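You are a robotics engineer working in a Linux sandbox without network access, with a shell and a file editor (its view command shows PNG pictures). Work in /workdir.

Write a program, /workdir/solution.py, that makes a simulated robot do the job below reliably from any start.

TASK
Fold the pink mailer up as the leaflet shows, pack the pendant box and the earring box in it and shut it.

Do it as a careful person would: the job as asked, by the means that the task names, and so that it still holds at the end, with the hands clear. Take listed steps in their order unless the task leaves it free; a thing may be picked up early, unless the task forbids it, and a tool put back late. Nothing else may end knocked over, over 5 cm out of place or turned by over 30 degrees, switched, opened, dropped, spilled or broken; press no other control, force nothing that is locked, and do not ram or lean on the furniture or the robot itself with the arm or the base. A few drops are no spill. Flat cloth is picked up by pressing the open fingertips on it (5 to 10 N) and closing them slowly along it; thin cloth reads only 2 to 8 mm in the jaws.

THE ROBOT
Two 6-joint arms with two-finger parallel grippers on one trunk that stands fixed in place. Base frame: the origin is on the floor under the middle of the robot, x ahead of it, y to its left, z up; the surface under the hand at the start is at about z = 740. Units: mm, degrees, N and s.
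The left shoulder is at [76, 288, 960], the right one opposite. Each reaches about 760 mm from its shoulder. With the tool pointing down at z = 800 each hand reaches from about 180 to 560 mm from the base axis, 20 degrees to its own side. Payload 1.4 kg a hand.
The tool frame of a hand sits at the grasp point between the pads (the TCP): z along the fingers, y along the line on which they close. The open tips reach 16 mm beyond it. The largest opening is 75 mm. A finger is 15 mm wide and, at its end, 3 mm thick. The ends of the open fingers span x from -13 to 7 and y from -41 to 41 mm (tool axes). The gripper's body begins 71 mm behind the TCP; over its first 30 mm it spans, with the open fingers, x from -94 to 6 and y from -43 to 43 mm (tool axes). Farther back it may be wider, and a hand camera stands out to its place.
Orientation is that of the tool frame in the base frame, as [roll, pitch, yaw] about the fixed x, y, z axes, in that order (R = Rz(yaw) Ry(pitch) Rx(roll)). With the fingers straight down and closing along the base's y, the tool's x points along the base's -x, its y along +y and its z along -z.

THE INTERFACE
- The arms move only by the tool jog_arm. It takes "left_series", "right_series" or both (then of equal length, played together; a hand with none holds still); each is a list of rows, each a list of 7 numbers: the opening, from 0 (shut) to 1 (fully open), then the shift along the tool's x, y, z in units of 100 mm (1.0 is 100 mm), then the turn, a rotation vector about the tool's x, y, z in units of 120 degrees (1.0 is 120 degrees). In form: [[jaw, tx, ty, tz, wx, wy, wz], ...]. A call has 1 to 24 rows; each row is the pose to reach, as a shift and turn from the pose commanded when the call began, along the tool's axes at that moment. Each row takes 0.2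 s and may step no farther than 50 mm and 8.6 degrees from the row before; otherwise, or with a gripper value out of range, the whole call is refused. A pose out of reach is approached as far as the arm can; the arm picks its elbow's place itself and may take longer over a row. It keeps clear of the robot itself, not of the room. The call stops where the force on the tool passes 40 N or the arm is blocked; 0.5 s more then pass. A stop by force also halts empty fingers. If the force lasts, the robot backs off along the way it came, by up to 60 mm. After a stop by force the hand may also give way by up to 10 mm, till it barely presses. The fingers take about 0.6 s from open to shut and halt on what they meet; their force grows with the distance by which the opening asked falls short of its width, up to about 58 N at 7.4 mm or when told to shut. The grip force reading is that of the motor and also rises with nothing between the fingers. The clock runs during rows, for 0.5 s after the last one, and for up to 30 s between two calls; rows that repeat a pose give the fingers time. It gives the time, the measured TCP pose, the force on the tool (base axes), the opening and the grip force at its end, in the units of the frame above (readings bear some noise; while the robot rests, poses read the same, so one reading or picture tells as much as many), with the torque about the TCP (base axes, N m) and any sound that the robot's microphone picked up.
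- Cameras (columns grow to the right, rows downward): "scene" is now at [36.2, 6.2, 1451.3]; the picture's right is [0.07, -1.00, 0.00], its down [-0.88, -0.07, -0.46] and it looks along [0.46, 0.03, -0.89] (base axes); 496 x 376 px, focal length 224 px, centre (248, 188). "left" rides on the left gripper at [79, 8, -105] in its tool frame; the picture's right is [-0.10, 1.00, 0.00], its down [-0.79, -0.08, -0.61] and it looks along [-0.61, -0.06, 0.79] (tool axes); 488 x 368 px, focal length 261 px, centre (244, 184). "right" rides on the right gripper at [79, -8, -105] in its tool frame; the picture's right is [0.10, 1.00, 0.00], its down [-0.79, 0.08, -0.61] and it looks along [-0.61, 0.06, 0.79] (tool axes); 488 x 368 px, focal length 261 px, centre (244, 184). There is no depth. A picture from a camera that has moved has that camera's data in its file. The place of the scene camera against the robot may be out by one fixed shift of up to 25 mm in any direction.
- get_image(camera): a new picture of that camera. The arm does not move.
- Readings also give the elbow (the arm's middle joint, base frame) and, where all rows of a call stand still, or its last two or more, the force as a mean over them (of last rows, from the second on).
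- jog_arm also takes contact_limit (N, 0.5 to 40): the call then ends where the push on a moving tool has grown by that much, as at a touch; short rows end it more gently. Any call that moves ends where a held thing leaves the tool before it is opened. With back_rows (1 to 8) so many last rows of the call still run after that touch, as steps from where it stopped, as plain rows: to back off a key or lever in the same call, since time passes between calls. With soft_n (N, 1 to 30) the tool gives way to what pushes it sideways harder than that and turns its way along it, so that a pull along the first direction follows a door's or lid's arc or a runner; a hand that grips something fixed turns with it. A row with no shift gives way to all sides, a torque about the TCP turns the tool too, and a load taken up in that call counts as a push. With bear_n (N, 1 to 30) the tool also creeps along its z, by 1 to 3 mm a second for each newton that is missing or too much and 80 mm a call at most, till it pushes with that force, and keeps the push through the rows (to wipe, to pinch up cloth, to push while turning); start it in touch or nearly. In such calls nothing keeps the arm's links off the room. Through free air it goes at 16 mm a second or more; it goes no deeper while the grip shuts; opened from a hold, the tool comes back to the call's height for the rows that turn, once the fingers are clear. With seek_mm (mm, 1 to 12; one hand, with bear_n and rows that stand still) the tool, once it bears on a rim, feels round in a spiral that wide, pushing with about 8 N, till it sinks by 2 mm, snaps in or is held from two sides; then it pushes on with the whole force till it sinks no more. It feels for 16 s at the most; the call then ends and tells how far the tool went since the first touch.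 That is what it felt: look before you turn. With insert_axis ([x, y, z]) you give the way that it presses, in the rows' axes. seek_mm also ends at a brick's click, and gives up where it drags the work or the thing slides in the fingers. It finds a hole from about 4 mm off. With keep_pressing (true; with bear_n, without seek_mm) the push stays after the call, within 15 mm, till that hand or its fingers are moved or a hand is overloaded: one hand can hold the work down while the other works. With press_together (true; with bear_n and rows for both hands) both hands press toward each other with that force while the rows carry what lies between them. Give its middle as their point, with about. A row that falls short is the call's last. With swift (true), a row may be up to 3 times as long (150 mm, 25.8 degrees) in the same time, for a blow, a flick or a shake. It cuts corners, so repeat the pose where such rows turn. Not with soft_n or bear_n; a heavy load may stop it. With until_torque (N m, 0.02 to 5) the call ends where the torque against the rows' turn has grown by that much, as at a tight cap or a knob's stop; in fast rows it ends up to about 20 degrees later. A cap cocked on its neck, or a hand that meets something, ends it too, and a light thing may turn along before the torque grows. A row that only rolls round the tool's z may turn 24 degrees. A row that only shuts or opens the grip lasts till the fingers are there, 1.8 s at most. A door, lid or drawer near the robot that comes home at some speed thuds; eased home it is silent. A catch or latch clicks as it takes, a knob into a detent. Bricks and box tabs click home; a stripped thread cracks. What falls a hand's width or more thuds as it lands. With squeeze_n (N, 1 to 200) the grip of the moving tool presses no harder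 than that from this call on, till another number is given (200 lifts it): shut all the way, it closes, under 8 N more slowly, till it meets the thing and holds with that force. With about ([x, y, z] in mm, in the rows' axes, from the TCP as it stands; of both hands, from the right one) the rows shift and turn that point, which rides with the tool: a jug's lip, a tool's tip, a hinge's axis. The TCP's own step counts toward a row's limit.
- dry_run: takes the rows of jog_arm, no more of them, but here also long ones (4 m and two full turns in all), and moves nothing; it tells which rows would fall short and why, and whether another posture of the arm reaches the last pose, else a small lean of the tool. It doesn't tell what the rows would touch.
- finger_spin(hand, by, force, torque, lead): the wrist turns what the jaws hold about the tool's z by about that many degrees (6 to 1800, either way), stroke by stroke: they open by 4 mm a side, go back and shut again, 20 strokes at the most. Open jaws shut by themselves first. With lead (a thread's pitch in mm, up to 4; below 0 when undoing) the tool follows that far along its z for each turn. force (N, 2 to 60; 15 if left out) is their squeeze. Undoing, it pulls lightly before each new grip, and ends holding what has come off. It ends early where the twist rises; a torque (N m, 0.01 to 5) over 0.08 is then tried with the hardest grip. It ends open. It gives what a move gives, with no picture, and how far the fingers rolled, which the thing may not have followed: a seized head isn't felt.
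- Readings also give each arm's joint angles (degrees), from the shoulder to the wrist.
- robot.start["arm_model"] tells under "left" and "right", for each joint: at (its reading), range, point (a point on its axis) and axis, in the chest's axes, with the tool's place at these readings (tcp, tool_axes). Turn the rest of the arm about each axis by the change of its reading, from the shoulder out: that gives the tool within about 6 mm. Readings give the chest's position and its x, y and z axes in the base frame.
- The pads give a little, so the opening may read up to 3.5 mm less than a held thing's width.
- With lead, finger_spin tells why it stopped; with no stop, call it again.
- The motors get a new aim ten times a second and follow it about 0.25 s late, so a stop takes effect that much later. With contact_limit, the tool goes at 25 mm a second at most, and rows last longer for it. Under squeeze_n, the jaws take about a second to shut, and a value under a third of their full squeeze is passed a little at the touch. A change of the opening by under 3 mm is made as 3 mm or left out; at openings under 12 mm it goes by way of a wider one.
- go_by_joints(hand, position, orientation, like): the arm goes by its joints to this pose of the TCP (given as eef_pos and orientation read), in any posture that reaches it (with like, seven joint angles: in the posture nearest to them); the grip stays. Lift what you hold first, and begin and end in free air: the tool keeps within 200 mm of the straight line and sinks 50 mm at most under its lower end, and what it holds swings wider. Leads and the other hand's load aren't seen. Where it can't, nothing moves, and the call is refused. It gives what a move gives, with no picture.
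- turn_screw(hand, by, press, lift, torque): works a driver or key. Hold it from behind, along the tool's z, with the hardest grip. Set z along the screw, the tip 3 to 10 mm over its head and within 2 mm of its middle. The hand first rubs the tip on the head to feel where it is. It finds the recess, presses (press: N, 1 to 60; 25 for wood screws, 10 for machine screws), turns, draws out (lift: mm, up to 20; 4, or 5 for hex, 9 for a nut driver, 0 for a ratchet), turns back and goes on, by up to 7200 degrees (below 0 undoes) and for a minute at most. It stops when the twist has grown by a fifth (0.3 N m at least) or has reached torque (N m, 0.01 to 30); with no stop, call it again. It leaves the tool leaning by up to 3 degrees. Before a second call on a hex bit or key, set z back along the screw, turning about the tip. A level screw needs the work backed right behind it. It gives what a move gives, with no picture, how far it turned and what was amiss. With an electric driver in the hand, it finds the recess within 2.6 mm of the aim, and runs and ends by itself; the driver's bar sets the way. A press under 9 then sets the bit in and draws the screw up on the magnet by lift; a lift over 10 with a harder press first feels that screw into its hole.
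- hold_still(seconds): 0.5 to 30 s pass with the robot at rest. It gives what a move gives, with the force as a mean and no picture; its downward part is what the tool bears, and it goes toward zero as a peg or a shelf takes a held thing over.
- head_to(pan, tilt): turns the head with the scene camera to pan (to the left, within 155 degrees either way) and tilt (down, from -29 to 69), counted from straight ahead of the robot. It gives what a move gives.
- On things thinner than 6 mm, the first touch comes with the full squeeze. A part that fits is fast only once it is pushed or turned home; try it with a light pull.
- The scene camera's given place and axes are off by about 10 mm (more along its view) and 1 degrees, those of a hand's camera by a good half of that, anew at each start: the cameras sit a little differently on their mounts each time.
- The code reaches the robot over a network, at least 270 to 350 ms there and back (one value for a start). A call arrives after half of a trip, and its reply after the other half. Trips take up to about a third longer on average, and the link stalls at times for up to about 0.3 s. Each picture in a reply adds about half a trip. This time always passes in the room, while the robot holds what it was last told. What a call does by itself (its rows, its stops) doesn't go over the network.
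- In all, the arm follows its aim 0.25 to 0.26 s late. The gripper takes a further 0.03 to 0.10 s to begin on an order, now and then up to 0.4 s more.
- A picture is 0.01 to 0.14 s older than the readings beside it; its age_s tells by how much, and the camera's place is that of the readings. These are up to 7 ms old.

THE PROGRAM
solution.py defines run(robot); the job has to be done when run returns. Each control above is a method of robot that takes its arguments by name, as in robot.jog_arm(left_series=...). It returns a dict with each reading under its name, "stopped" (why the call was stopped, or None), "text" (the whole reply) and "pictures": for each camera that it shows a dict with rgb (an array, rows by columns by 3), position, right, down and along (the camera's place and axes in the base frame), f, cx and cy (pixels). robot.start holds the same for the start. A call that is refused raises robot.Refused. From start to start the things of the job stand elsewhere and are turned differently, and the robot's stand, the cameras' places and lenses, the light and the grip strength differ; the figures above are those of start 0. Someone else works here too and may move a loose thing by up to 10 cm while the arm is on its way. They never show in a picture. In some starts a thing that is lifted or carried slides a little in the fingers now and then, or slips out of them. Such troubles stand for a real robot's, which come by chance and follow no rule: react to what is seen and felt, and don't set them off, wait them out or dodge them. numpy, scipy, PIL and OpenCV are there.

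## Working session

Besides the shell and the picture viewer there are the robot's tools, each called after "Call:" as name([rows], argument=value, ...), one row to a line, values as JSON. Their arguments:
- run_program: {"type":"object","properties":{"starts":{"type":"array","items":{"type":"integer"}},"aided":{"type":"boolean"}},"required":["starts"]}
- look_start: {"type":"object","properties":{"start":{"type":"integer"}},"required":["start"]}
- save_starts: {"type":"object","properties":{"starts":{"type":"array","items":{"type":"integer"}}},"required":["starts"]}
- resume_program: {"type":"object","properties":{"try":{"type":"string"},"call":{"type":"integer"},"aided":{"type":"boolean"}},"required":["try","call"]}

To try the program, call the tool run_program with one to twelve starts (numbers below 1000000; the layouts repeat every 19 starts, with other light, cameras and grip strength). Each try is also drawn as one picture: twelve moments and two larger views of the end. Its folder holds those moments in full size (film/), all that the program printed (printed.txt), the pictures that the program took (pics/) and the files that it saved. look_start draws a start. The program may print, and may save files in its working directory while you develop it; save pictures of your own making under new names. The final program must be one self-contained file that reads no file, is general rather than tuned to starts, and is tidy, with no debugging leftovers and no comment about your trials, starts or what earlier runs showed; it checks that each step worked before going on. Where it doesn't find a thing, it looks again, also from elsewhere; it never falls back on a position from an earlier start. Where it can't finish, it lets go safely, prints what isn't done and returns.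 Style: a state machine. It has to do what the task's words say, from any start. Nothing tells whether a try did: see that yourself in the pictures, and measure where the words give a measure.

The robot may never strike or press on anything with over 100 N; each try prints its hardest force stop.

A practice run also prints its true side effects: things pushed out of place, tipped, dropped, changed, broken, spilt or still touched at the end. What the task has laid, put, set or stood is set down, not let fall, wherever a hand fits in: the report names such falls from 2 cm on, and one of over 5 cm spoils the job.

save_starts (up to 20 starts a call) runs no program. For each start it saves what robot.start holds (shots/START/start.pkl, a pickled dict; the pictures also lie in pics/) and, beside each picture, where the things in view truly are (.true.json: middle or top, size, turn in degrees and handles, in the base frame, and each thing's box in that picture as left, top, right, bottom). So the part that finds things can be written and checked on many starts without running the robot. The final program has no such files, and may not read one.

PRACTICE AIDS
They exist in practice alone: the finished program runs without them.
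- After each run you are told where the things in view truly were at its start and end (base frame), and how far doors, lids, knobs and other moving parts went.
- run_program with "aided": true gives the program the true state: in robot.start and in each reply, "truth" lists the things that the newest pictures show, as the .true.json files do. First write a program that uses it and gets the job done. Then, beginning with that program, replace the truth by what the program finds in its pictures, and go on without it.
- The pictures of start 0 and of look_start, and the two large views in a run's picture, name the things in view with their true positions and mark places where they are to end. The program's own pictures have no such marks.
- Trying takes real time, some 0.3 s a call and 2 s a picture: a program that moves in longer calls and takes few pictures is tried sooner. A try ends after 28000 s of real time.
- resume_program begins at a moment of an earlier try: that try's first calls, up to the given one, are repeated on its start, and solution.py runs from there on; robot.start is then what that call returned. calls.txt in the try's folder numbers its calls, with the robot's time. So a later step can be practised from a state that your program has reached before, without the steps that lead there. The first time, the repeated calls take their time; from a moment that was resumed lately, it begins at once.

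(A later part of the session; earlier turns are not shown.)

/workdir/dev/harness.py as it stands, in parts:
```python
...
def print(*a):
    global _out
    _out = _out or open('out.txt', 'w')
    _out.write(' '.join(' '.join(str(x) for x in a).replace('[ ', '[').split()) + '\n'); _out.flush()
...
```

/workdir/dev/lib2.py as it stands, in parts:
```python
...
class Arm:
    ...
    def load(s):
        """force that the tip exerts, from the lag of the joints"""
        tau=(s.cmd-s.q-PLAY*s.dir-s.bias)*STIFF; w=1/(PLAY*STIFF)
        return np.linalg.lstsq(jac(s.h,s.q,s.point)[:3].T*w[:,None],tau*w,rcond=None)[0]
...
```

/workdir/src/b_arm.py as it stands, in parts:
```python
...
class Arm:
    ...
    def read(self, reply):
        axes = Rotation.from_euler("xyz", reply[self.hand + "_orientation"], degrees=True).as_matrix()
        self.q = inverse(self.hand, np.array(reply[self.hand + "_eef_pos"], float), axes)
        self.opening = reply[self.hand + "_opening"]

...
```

View /workdir/runs/075_start4/film.png

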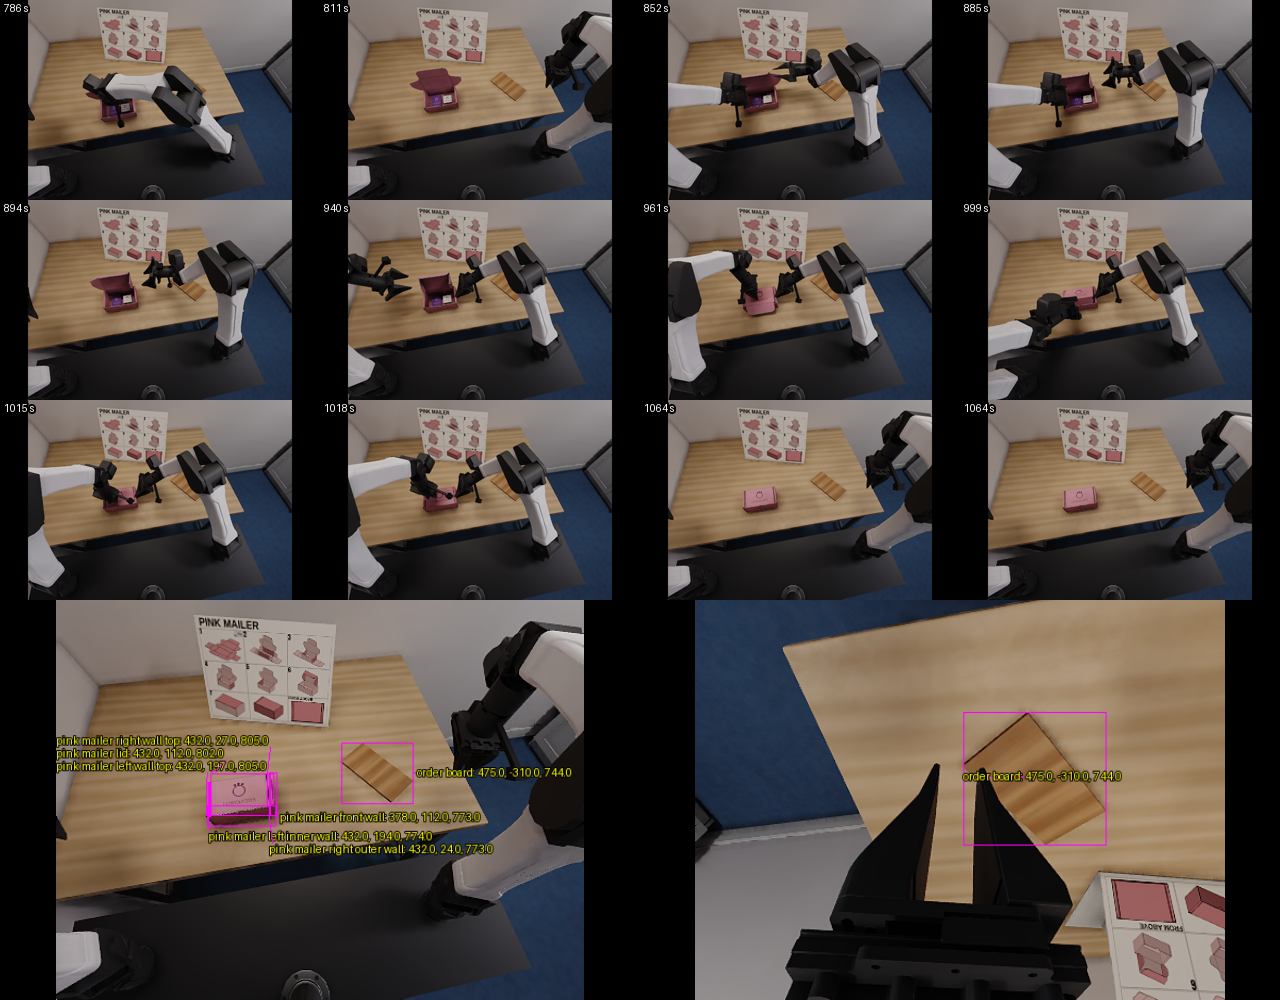

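```bash
cd /workdir; cat dev/flatfit.py dev/cal4.py dev/lg.py dev/c4.py; grep " at " runs/075_start4/out.txt | tail -12 | cut -c1-150; ls runs | tr '\n' ' '; du -sh runs; df -h /workdir | tail -1
```

```text
import pickle,numpy as np,cv2,sys
sys.path.insert(0,'dev')
from kin import *
from scipy.ndimage import map_coordinates, gaussian_filter1d
from scipy.optimize import least_squares
np.set_printoptions(precision=2,suppress=True,linewidth=200)
# half outline, counter-clockwise pieces (inside on the left when X right, Y up)
HALF=[[(281,0),(281,51),(279.3,59.4),(274.6,66.6),(267.4,71.3),(259,73),(223,73)],
 [(218,77.4),(203,132),(168,132),(154,122),(140,111),(129,100),(122,89),(119,77.4)],
 [(116,84.4),(115,109),(101,132),(60,132),(56,128),(56,84.4)],
 [(54,88),(54,151)],[(52,151),(50,220),(38,220)],[(18,220),(-18,220)],[(-38,220),(-50,220),(-52,151)],[(-54,151),(-54,88)],
 [(-56,84.4),(-56,128),(-60,132),(-101,132),(-115,109),(-116,84.4)],[(-117.5,84.4),(-117.5,10),(-110.4,7.1),(-107.5,0)],
 [(18,79),(18,83),(40,83),(40,79),(18,79)],[(-40,79),(-40,83),(-18,83),(-18,79),(-40,79)]]
def samples(H,step=3):
    P=[];N=[];I=[]
    for k,c in enumerate(H):
        c=np.array(c,float)
        for j,(a,b) in enumerate(zip(c[:-1],c[1:])):
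            L=np.linalg.norm(b-a); n=max(1,int((L-2)/step)); d=(b-a)/L
            for t in (np.arange(n)+.5)/n:
                for s in (1,-1):
                    P.append([*((a+(b-a)*t)*[1,s]),3]);N.append([d[1],-d[0]*s,0]);I.append((k,j,t))
    return np.array(P),np.array(N),np.array(I)
def cam(p): return np.array(p['position'],float),Rot.from_matrix(np.column_stack([p['right'],p['down'],p['along']])).as_matrix()
def proj(P,c,R,p):
    q=(P-c)@R; z=np.maximum(q[...,2:],1); return q[...,:2]/z*p['f']+[p['cx']-.5,p['cy']-.5]
def pink(rgb):
    f=cv2.GaussianBlur(rgb.astype('f4'),(0,0),.7)+4
    return (np.log(f[...,2]/f[...,1])>-.1)&(np.log(f[...,0]/f[...,1])>.15)&(f[...,0]>60)&(f[...,0]>f[...,2])
def measure(p,c,R,P,N,rng):
    rgb=p['rgb'].astype('f4'); u=proj(P,c,R,p); T=np.cross(N,[0,0,1]); t=proj(P+T*.1,c,R,p)-u; t/=np.linalg.norm(t,axis=1)[:,None]+1e-9
    n=np.c_[-t[:,1],t[:,0]]; n*=np.sign(np.sum(n*(proj(P+N*.1,c,R,p)-u),1))[:,None]
    s=np.arange(-rng-3,rng+3.01,.5); U=u[:,None]+n[:,None]*s[:,None]
    get=lambda im:cv2.remap(im,U[...,0].astype('f4'),U[...,1].astype('f4'),cv2.INTER_LINEAR,borderMode=cv2.BORDER_REPLICATE)
    B=get(rgb[...,2]); M=get(pink(p['rgb']).astype('f4'))
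    dark=cv2.morphologyEx((rgb.max(2)<70).astype('u1'),cv2.MORPH_OPEN,np.ones((7,7),'u1')); dark[:150]=0
    D=get(cv2.dilate(dark,np.ones((9,9),'u1')).astype('f4'))
    g=-gaussian_filter1d(B,1.5,axis=1,order=1); g/=np.roll(B,4,1)+10
    sc=g*(np.roll(M,4,1)>.5)*(D==0)*((U[...,0]>2)&(U[...,0]<485)&(U[...,1]>2)&(U[...,1]<365)); sc[:,:6]=0; sc[:,-6:]=0
    k=np.argmax(np.minimum(sc,.06+sc*.1)*(1-.5*np.abs(s)/rng),1); i=np.arange(len(k)); G=-gaussian_filter1d(B,1.5,axis=1,order=1)
    ok=sc[i,k]>.02
    for _ in range(3): k=np.clip(k+(G[i,np.minimum(k+1,len(s)-1)]>G[i,k]).astype(int)-(G[i,k-1]>G[i,k]),1,len(s)-2)
    a,b,c_=G[i,k-1],G[i,k],G[i,k+1]; d=s[k]+.25*np.clip((a-c_)/(a-2*b+c_-1e-9),-2,2)
    ok&=((P-c)@R[:,2]>30)
    return u+n*d[:,None],n,ok
def fit(p,c,R,P,N,ranges=(40,30,20,12,8,4,3,3)):
    c0,R0=c,R; x=np.zeros(6); piv=c0+R0[:,2]*130
    def pose(x):
        Q=Rot.from_rotvec(np.radians(x[3:])).as_matrix(); return piv+Q@(c0-piv)+x[:3],Q@R0
    for rng in ranges:
        m,n,ok=measure(p,*pose(x),P,N,rng)
        f=lambda x:np.r_[np.sum((proj(P[ok],*pose(x),p)-m[ok])*n[ok],1),x/[10,10,10,4,4,4]*rng/4]
        x=least_squares(f,x,loss='cauchy',f_scale=rng/6).x
    r=f(x)[:-6]
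    return *pose(x),m,n,ok,r
def load(run):
    out=[]
    for e in pickle.load(open(run+'/log.pkl','rb')):
        if e[0] in SIDE: out.append((e[0],e[1]['pictures'][e[0]],e[2],e[3]))
    return out
if __name__=='__main__':
    V=load('runs/011_start4'); C=np.array([424,-25,740.]);M=Rz(-15)
    P,N,I=samples(HALF); ims=[]; res=[]
    for h,p,last,cmd in V:
        c,R=cam(p); c=M.T@(c-C); R=M.T@R
        c1,R1,m,n,ok,r=fit(p,c,R,P,N); res.append((c1,R1))
        dR=np.degrees(Rot.from_matrix(R1@R.T).as_rotvec())
        tip=M.T@(np.array(last[h+'_eef_pos'])-C)
        print(h[0],ok.sum(),'med %.2f'%np.median(np.abs(r)),'rot',M@dR,'tcp',M@(c1+R1@R.T@(tip-c)-tip))
        im=p['rgb'].copy()
        for u,o in zip(proj(P,c1,R1,p),ok):
            if abs(u).max()<1000: cv2.circle(im,tuple(np.round(u).astype(int)),1,(0,255,0) if o else (0,0,255),-1)
        ims.append(cv2.resize(im,None,fx=.5,fy=.5,interpolation=cv2.INTER_AREA))
    pickle.dump(res,open('v/fit11.pkl','wb'))
    cv2.imwrite('v/a.png',np.vstack([np.hstack(ims[i:i+8]) for i in range(0,40,8)])[...,::-1])
from flatfit import *
exec(open('dev/lib2.py').read())
np.set_printoptions(precision=2,suppress=True,linewidth=200)
V=load('runs/011_start4'); res,_=pickle.load(open('v/fit11b.pkl','rb')); C=np.array([424,-25,740.]);M=Rz(-15)
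st=pickle.load(open('shots/4/start.pkl','rb'))
SIG=np.r_[[2]*6,[6]*3,[.6]*3,[15]*3,[1.5]*3,.5,.5]
out={}
for H in SIDE:
    a=Arm(H,st); D=[(ik(h,np.array(last[h+'_eef_pos']),rpy(last[h+'_orientation'])),M@c1+C,M@R1) for (h,p,last,cmd),(c1,R1) in zip(V,res) if h==H]
    def resid(x):
        o=[]
        for q,c1,R1 in D:
            c,R=a.camera(q,x); v=np.array([0,0,140.]); o.append(np.r_[c1+R1@v-c-R@v,rvec(R1@R.T)*4])
        return np.array(o)
    x=least_squares(lambda x:np.r_[resid(x).ravel()/.5,x/SIG],np.zeros(20),loss='soft_l1').x
    print(H,a.mc,x,resid(x).std(0)); out[H]=[round(float(v),3) for v in x]
    print(a.mR)
open('dev/c4.py','w').write('CAL='+repr(out)+'\n')
"""lg.py run n1 n2 ...: montage of logged pictures by call number"""
import sys,glob,pickle,cv2,numpy as np
log=pickle.load(open(glob.glob(f'/workdir/runs/{int(sys.argv[1]):03d}_*')[0]+'/log.pkl','rb')); ns=[int(a) for a in sys.argv[2:]]; ims=[]
for e in log:
    if e[0] in ns:
        im=cv2.imdecode(e[2]['rgb'],1)[:,:,::-1]; im=cv2.resize(np.ascontiguousarray(im),(620,470)); cv2.putText(im,f'{e[0]} {e[1]}',(4,18),0,.6,(0,255,255),2); ims.append(im)
c=2 if len(ims)<=4 else 3
while len(ims)%c: ims.append(0*ims[0])
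im=np.vstack([np.hstack(ims[i:i+c]) for i in range(0,len(ims),c)])
cv2.imwrite('/workdir/v/m.png',im if c==2 else cv2.resize(im,None,fx=.8,fy=.8,interpolation=cv2.INTER_AREA))
CAL={'left': [0.026, -0.015, -0.158, 1.574, 0.667, -1.386, 7.258, -4.526, 7.106, 0.395, 0.046, 0.197, 8.886, -1.986, 2.966, 0.103, -0.956, -0.31, -0.261, 0.157], 'right': [-0.602, -0.87, 0.586, 2.859, -0.5, -3.579, 0.556, 0.367, -8.063, 0.547, 0.534, -0.172, 15.964, 4.28, -0.81, -0.122, -1.104, 0.003, 0.032, -0.127]}
439 l at [58.6 48.9 112.6] err [-1.9 1.2 0.6] load [0.6 -0.7 -0.5] op 49.0 ft [1. 2. 0.]
441 l at [54.8 48. 111.8] err [-5.3 0.4 -0.1] load [1.3 -0.6 -0.4] op 6.8 ft [-2. 2. 1.]
451 l at [-21.9 7.5 74.9] err [6.9 -0.2 -2.1] load [-1.1 0.1 -1.4] op 0.0 ft [5. -1. 0.]
456 r at [-13.1 -81.9 65.3] err [-1.8 -1.2 -6.1] load [ 0.2 2.4 -16.6] op 10.2 ft [1. -2. 17.]
461 l at [-32.3 14.1 107.7] err [-2.3 1.5 2. ] load [-0.4 -0.3 -2. ] op 65.3 ft [1. -1. 2.]
463 l at [-29.1 16.1 105.7] err [-0.5 3.2 -1.4] load [1.4 -0.3 -2. ] op 50.7 ft [1. 0. 1.]
465 l at [-27.8 17.5 107.1] err [-6.5 4.5 -3.4] load [3.8 -0.9 -3.1] op 30.9 ft [-1. 1. 2.]
467 l at [-33.9 17. 93. ] err [-7.5 4.3 -6.2] load [2.2 -0.3 -2. ] op 30.9 ft [-0. -1. 2.]
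469 l at [-39.4 16.3 76.2] err [-8. 3.8 -6.3] load [2. -0.3 -1.8] op 30.6 ft [-1. 3. 4.]
471 l at [-31.7 15.5 83.3] err [-1.2 3.1 -0.2] load [2.1 -0.9 -4.1] op 50.3 ft [-1. 0. 4.]
475 r at [-12.9 -82. 65.2] err [-1.7 -0.9 -6.2] load [ 0.1 2.2 -16.7] op 10.2 ft [1. -3. 17.]
478 l at [-29.4 18.3 64.4] err [-1.8 2.9 -3.7] load [-0.1 0.2 -7.1] op 0.0 ft [2. -1. 8.]
002_start1 003_start4 004_start4 005_start4 006_start4 007_start4 008_start4 009_start4 010_start4 011_start4 012_start4 013_start4 014_start4 015_start4 016_start4 017_start4 018_start4 019_start4 020_start4 021_start4 022_start4 023_start4 024_start4 025_start4 026_start4 027_start4 028_start4 029_start4 030_start4 031_start4 032_start4 033_start4 034_start4 035_start4 036_start4 037_start4 038_start4 039_start4 040_start4 041_start4 042_start4 043_start4 044_start4 045_start4 046_start4 047_start4 048_start4 049_start4 050_start4 051_start4 052_start4 053_start4 054_start4 055_start4 056_start4 057_start4 058_start4 059_start4 060_start4 061_start4 062_start4 063_start4 064_start4 065_start4 066_start4 067_start4 068_start4 069_start4 070_start4 071_start4 072_start4 073_start4 074_start4 075_start4 817M	runs
/dev/vda        252G  2.3G   79G   3% /
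```

```bash
cd /workdir; python3 - <<'E'
import cv2,numpy as np
ims=[cv2.resize(cv2.imread(f'shots/{i}/pics/000_scene.png'),(372,282),interpolation=cv2.INTER_AREA) for i in range(19)]
for i,im in enumerate(ims): cv2.putText(im,str(i),(4,18),0,.6,(0,255,255),2)
ims.append(0*ims[0])
cv2.imwrite('v/a.png',np.vstack([np.hstack(ims[i:i+5]) for i in range(0,20,5)]))
E
python3 - <<'E'
import pickle,glob
for r in sorted(glob.glob('/workdir/runs/0[2-7]*')):
    try: l=pickle.load(open(r+'/log.pkl','rb')); print(r[-10:-7],len(l),l[0][0],l[-1][0],len(l[0]),end=' | ')
    except Exception as e: pass
E
```

```text
020 55 jog jog 3 | 021 117 jog left 3 | 022 6 1 21 6 | 023 6 1 20 6 | 024 15 1 57 6 | 025 2 1 9 6 | 026 11 1 40 6 | 027 11 17 44 6 | 028 4 58 71 6 | 029 20 54 109 6 | 030 11 85 112 6 | 031 8 100 112 6 | 032 14 99 133 6 | 033 10 120 138 6 | 034 8 126 139 6 | 035 6 83 102 6 | 038 31 117 186 6 | 040 15 168 196 6 | 041 13 181 205 6 | 042 7 164 176 6 | 043 12 82 101 6 | 044 7 84 102 6 | 045 13 83 126 6 | 046 16 83 144 6 | 047 16 142 178 6 | 048 19 186 225 6 | 049 11 96 130 6 | 050 35 143 252 6 | 053 7 139 153 6 | 054 20 162 208 6 | 055 4 210 216 6 | 056 5 211 219 6 | 057 19 212 260 6 | 058 18 265 307 6 | 059 33 308 420 6 | 060 14 350 389 6 | 061 35 308 433 6 | 062 7 393 405 6 | 063 18 406 460 6 | 064 7 392 402 6 | 065 18 408 464 6 | 066 22 424 469 6 | 067 3 430 432 6 | 068 5 421 431 6 | 069 24 422 467 6 | 071 18 436 469 6 | 072 29 394 472 6 | 073 16 365 422 6 | 074 31 407 495 6 | 075 37 383 491 6 | 
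```

View /workdir/v/a.png

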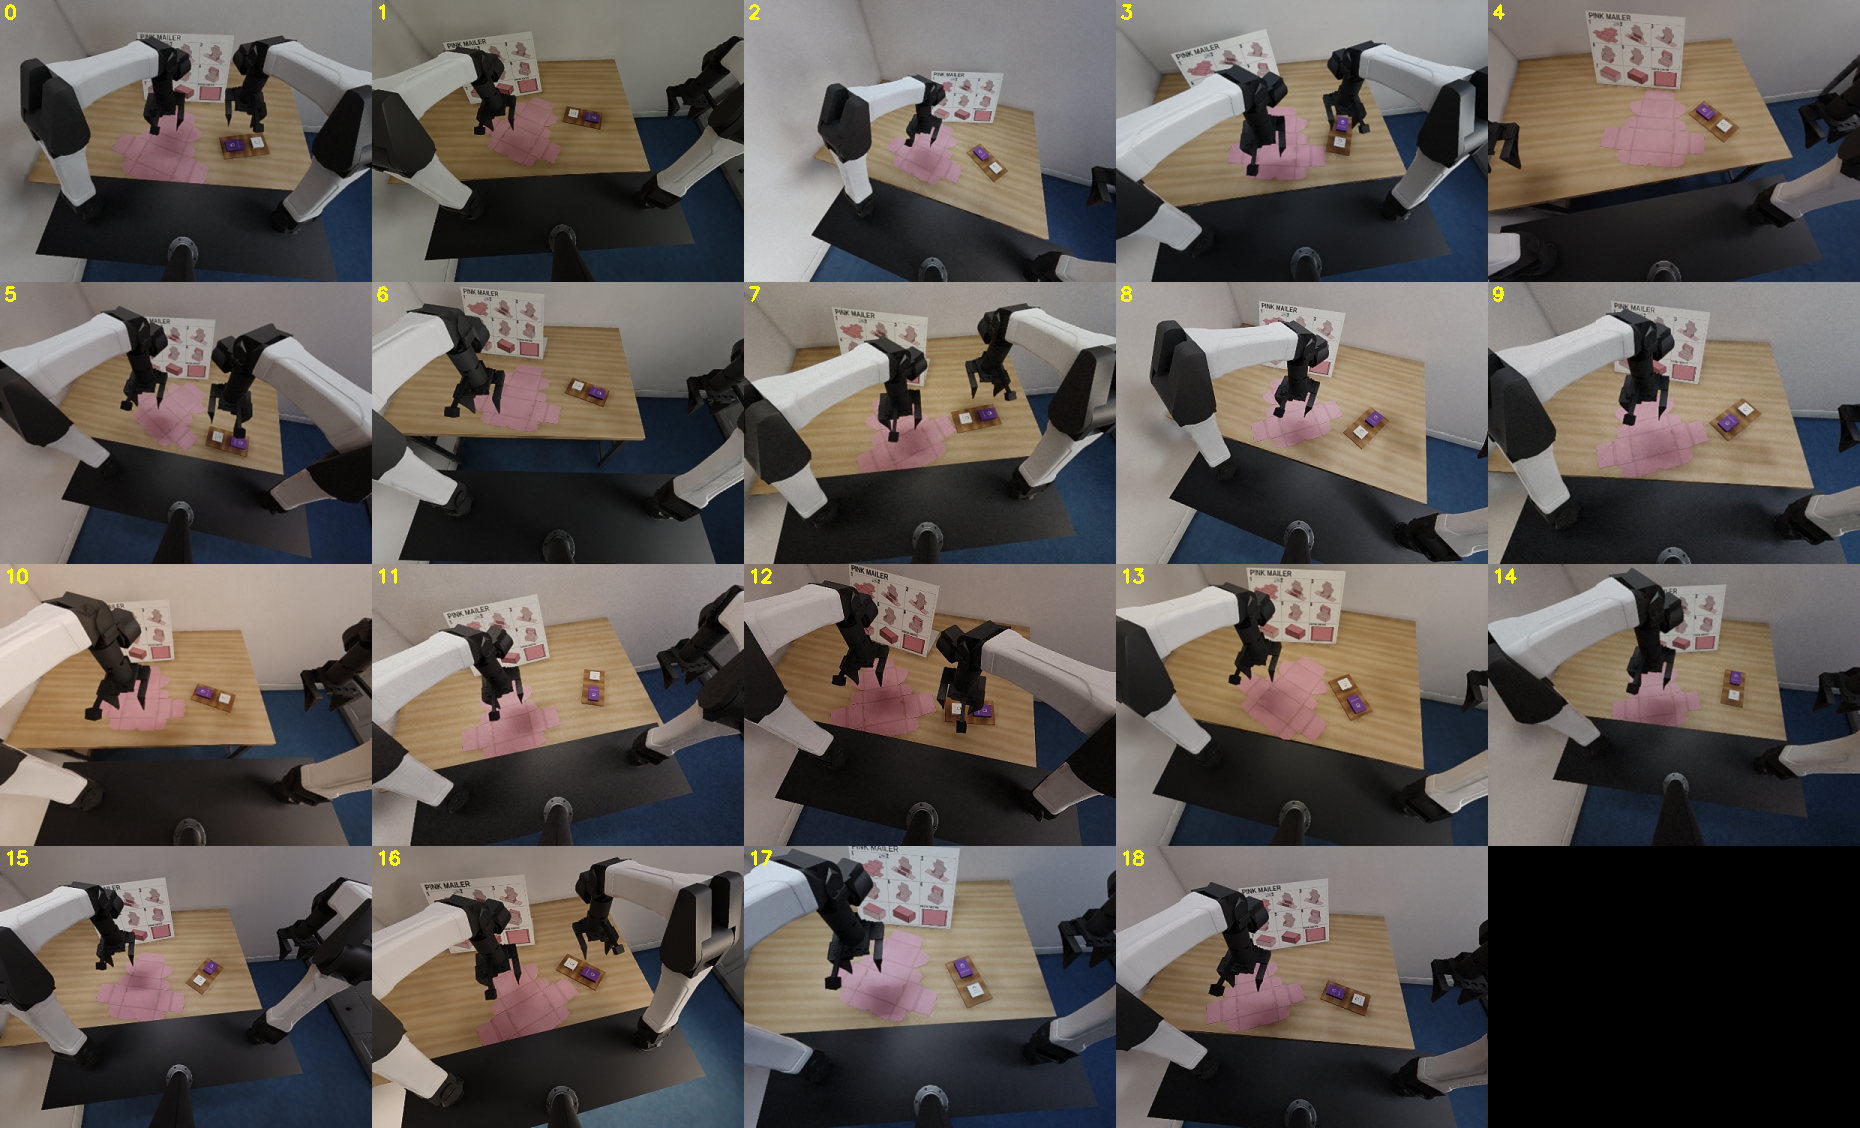

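```bash
cd /workdir; python3 - <<'E'
import pickle,glob,cv2,numpy as np
ims=[]
for r in (54,57,58,75):
    l=pickle.load(open(glob.glob(f'runs/{r:03d}_*')[0]+'/log.pkl','rb'))
    print(r,[(e[0],e[1][0]) for e in l])
    H=[e for e in l if e[1]!='scene']; S=[e for e in l if e[1]=='scene']
    for e in H[::max(1,len(H)//3)][:3]+S[len(S)//2:][:1]:
        im=cv2.imdecode(e[2]['rgb'],1)[:,:,::-1]; im=cv2.resize(np.ascontiguousarray(im),(488,368)); cv2.putText(im,f'{r} {e[0]} {e[1]}',(4,18),0,.6,(0,255,255),2); ims.append(im)
cv2.imwrite('v/a.png',np.vstack([np.hstack(ims[i:i+4]) for i in range(0,16,4)]))
E
```

```text
54 [(162, 'l'), (163, 's'), (168, 'r'), (169, 's'), (171, 'r'), (172, 's'), (176, 'r'), (177, 's'), (179, 'r'), (180, 's'), (185, 'r'), (187, 's'), (188, 'r'), (196, 'r'), (198, 'r'), (200, 'r'), (201, 's'), (204, 'r'), (206, 'r'), (208, 'r')]
57 [(212, 'r'), (221, 'r'), (223, 'r'), (224, 'r'), (229, 'r'), (234, 's'), (235, 'l'), (238, 'l'), (239, 's'), (241, 'l'), (242, 's'), (248, 'l'), (249, 's'), (251, 'l'), (252, 's'), (256, 'l'), (257, 's'), (259, 'l'), (260, 's')]
58 [(265, 'r'), (266, 's'), (271, 'l'), (273, 'l'), (275, 'l'), (276, 'r'), (278, 'l'), (280, 'l'), (281, 's'), (284, 'l'), (286, 'l'), (288, 'l'), (292, 'l'), (297, 'l'), (299, 'l'), (305, 's'), (306, 'l'), (307, 'r')]
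75 [(383, 'l'), (388, 'r'), (391, 's'), (392, 'r'), (395, 's'), (396, 'r'), (404, 'r'), (408, 'r'), (410, 'r'), (414, 'r'), (415, 's'), (420, 's'), (425, 'r'), (426, 's'), (436, 'l'), (440, 'l'), (442, 'l'), (446, 'l'), (447, 's'), (452, 'l'), (453, 's'), (455, 'l'), (456, 's'), (462, 'l'), (464, 'l'), (466, 'l'), (468, 'l'), (470, 'l'), (472, 'l'), (474, 'l'), (475, 's'), (479, 'l'), (480, 's'), (482, 'l'), (483, 's'), (489, 's'), (491, 's')]
```

View /workdir/v/a.png

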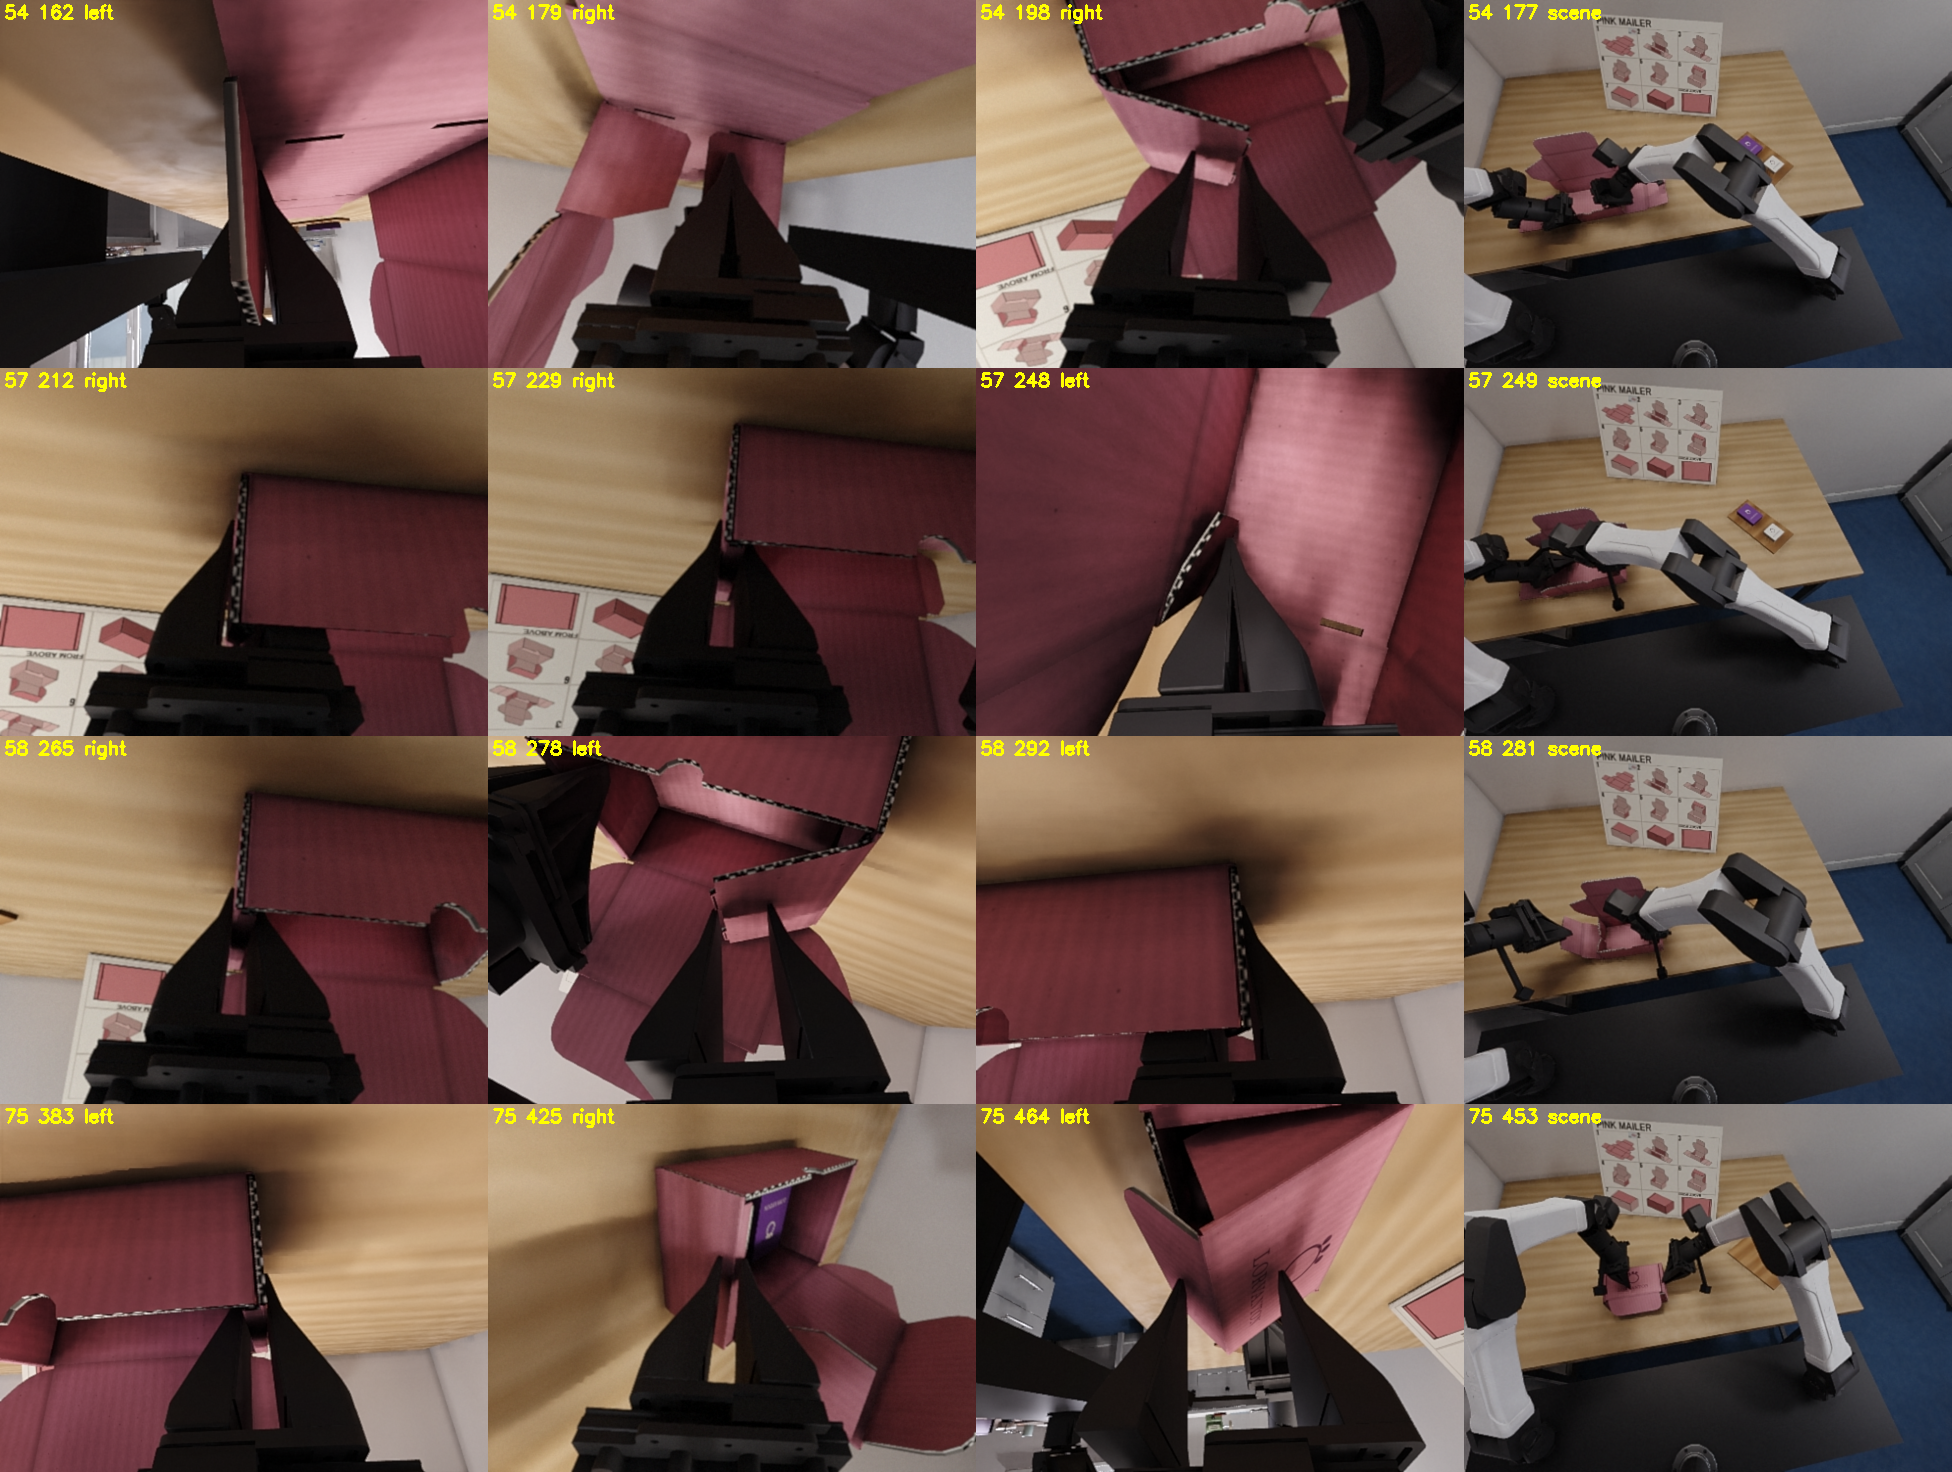

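```bash
cd /workdir; cat > dev/t3.py <<'E'
import glob,pickle,json
exec(''.join(open(f).read() for f in sorted(glob.glob('/workdir/src/[a-c]_*.py'))))
np.set_printoptions(precision=2,suppress=True,linewidth=200)
for n in range(19):
    st=pickle.load(open(f'shots/{n}/start.pkl','rb')); out=[]
    for c in ('scene','left'):
        p=st['pictures'][c]; f=cv2.GaussianBlur(p['rgb'].astype('f4'),(0,0),1.5)+2; a=np.log(f[...,0]/f[...,1]); b=np.log(f[...,2]/f[...,1]); lit=f.max(2)>55
        w=lit&(a-b>.4)&(b<-.12); k=lit&(a+b>.3)&(a>.2)&(a>b)
        W=np.median(f[w],0); K=np.median(f[k],0) if k.sum()>200 else W*np.nan
        l=lambda v:np.log(v[[0,2]]/v[1])
        out+=[f'{c[0]} f{p["f"]:.0f} wood',W.astype(int),l(W),'card-wood',l(K)-l(W)]
    print(n,*out,np.array(st['pictures']['scene']['position']).astype(int),st['head pan, tilt'] if 'head pan, tilt' in st else '')
print(st.keys())
E
python3 dev/t3.py 2>&1 | grep -v Warn
```

```text
0 s f224 wood [127 108  80] [ 0.17 -0.29] card-wood [0.18 0.38] l f261 wood [160 130  96] [ 0.21 -0.3 ] card-wood [0.17 0.35] [  36    6 1451] [4.3, 62.4]
1 s f202 wood [113  93  59] [ 0.2  -0.44] card-wood [0.19 0.44] l f261 wood [119 105  74] [ 0.13 -0.35] card-wood [0.16 0.41] [  32   -5 1448] [-3.7, 64.2]
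2 s f189 wood [132 112  83] [ 0.17 -0.3 ] card-wood [0.12 0.4 ] l f261 wood [146 118  87] [ 0.21 -0.31] card-wood [0.16 0.33] [  43   29 1462] [18.1, 55.3]
3 s f221 wood [129 111  83] [ 0.15 -0.29] card-wood [0.12 0.39] l f261 wood [100  74  50] [ 0.3 -0.4] card-wood [-0.06  0.54] [  35  -12 1451] [-8.4, 62.5]
4 s f241 wood [144 119  88] [ 0.19 -0.3 ] card-wood [0.09 0.34] l f261 wood [165 132  96] [ 0.22 -0.31] card-wood [0.05 0.36] [  35  -14 1451] [-10.0, 62.1]
5 s f191 wood [134 111  82] [ 0.19 -0.3 ] card-wood [0.12 0.37] l f261 wood [146 120  87] [ 0.19 -0.32] card-wood [0.17 0.36] [  28   14 1446] [11.2, 66.1]
6 s f227 wood [135 112  80] [ 0.18 -0.33] card-wood [0.12 0.38] l f261 wood [165 142 105] [ 0.15 -0.3 ] card-wood [0.12 0.35] [  36    1 1451] [1.2, 62.6]
7 s f224 wood [153 130  94] [ 0.16 -0.33] card-wood [0.2  0.35] l f261 wood [144 118  81] [ 0.19 -0.38] card-wood [0.2  0.36] [  31   -8 1448] [-6.4, 64.6]
8 s f213 wood [150 126  96] [ 0.17 -0.27] card-wood [0.13 0.32] l f261 wood [148 123  94] [ 0.19 -0.26] card-wood [0.12 0.33] [  29   24 1448] [17.8, 64.4]
9 s f255 wood [142 119  90] [ 0.17 -0.28] card-wood [0.13 0.36] l f261 wood [143 116  90] [ 0.2  -0.26] card-wood [0.11 0.36] [  39    3 1453] [2.4, 60.8]
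10 s f204 wood [165 129  89] [ 0.24 -0.36] card-wood [0.1  0.36] l f261 wood [143 119  86] [ 0.18 -0.32] card-wood [0.14 0.33] [  40   -2 1454] [-1.4, 60.4]
11 s f211 wood [167 140 104] [ 0.18 -0.29] card-wood [0.17 0.31] l f261 wood [161 129  95] [ 0.22 -0.3 ] card-wood [0.17 0.31] [  30  -15 1447] [-11.7, 64.9]
12 s f234 wood [124  94  64] [ 0.28 -0.37] card-wood [0.23 0.39] l f261 wood [141 104  70] [ 0.3  -0.39] card-wood [0.21 0.38] [  29   15 1447] [11.9, 65.2]
13 s f237 wood [155 125  86] [ 0.21 -0.38] card-wood [0.19 0.37] l f261 wood [115  98  69] [ 0.16 -0.35] card-wood [0.19 0.39] [  29   16 1447] [12.3, 65.4]
14 s f196 wood [135 115  86] [ 0.16 -0.29] card-wood [0.19 0.36] l f261 wood [152 125  93] [ 0.19 -0.29] card-wood [0.18 0.34] [  23    9 1442] [7.5, 68.8]
15 s f191 wood [145 119  90] [ 0.2  -0.28] card-wood [0.12 0.36] l f261 wood [152 127  98] [ 0.18 -0.26] card-wood [0.13 0.35] [  30   -8 1447] [-6.5, 65.5]
16 s f229 wood [141 112  78] [ 0.23 -0.36] card-wood [0.16 0.38] l f261 wood [139 122  90] [ 0.13 -0.3 ] card-wood [0.13 0.39] [  30  -17 1447] [-13.2, 64.8]
17 s f258 wood [131 110  82] [ 0.18 -0.29] card-wood [0.13 0.38] l f261 wood [128  98  65] [ 0.27 -0.4 ] card-wood [0.03 0.5 ] [  31   -4 1447] [-3.7, 65.2]
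18 s f229 wood [127 105  80] [ 0.19 -0.27] card-wood [0.15 0.37] l f261 wood [82 62 42] [ 0.28 -0.39] card-wood [-0.01  0.59] [  40    7 1455] [4.7, 59.7]
dict_keys(['stopped', 'text', 'time', 'left_eef_pos', 'left_orientation', 'left_ft_force', 'left_ft_torque', 'left_opening', 'left_finger_force', 'left_joint angles', 'left_elbow', 'right_eef_pos', 'right_orientation', 'right_ft_force', 'right_ft_torque', 'right_opening', 'right_finger_force', 'right_joint angles', 'right_elbow', 'chest position', 'chest axes', 'head pan, tilt', 'pictures', 'arm_model'])
```

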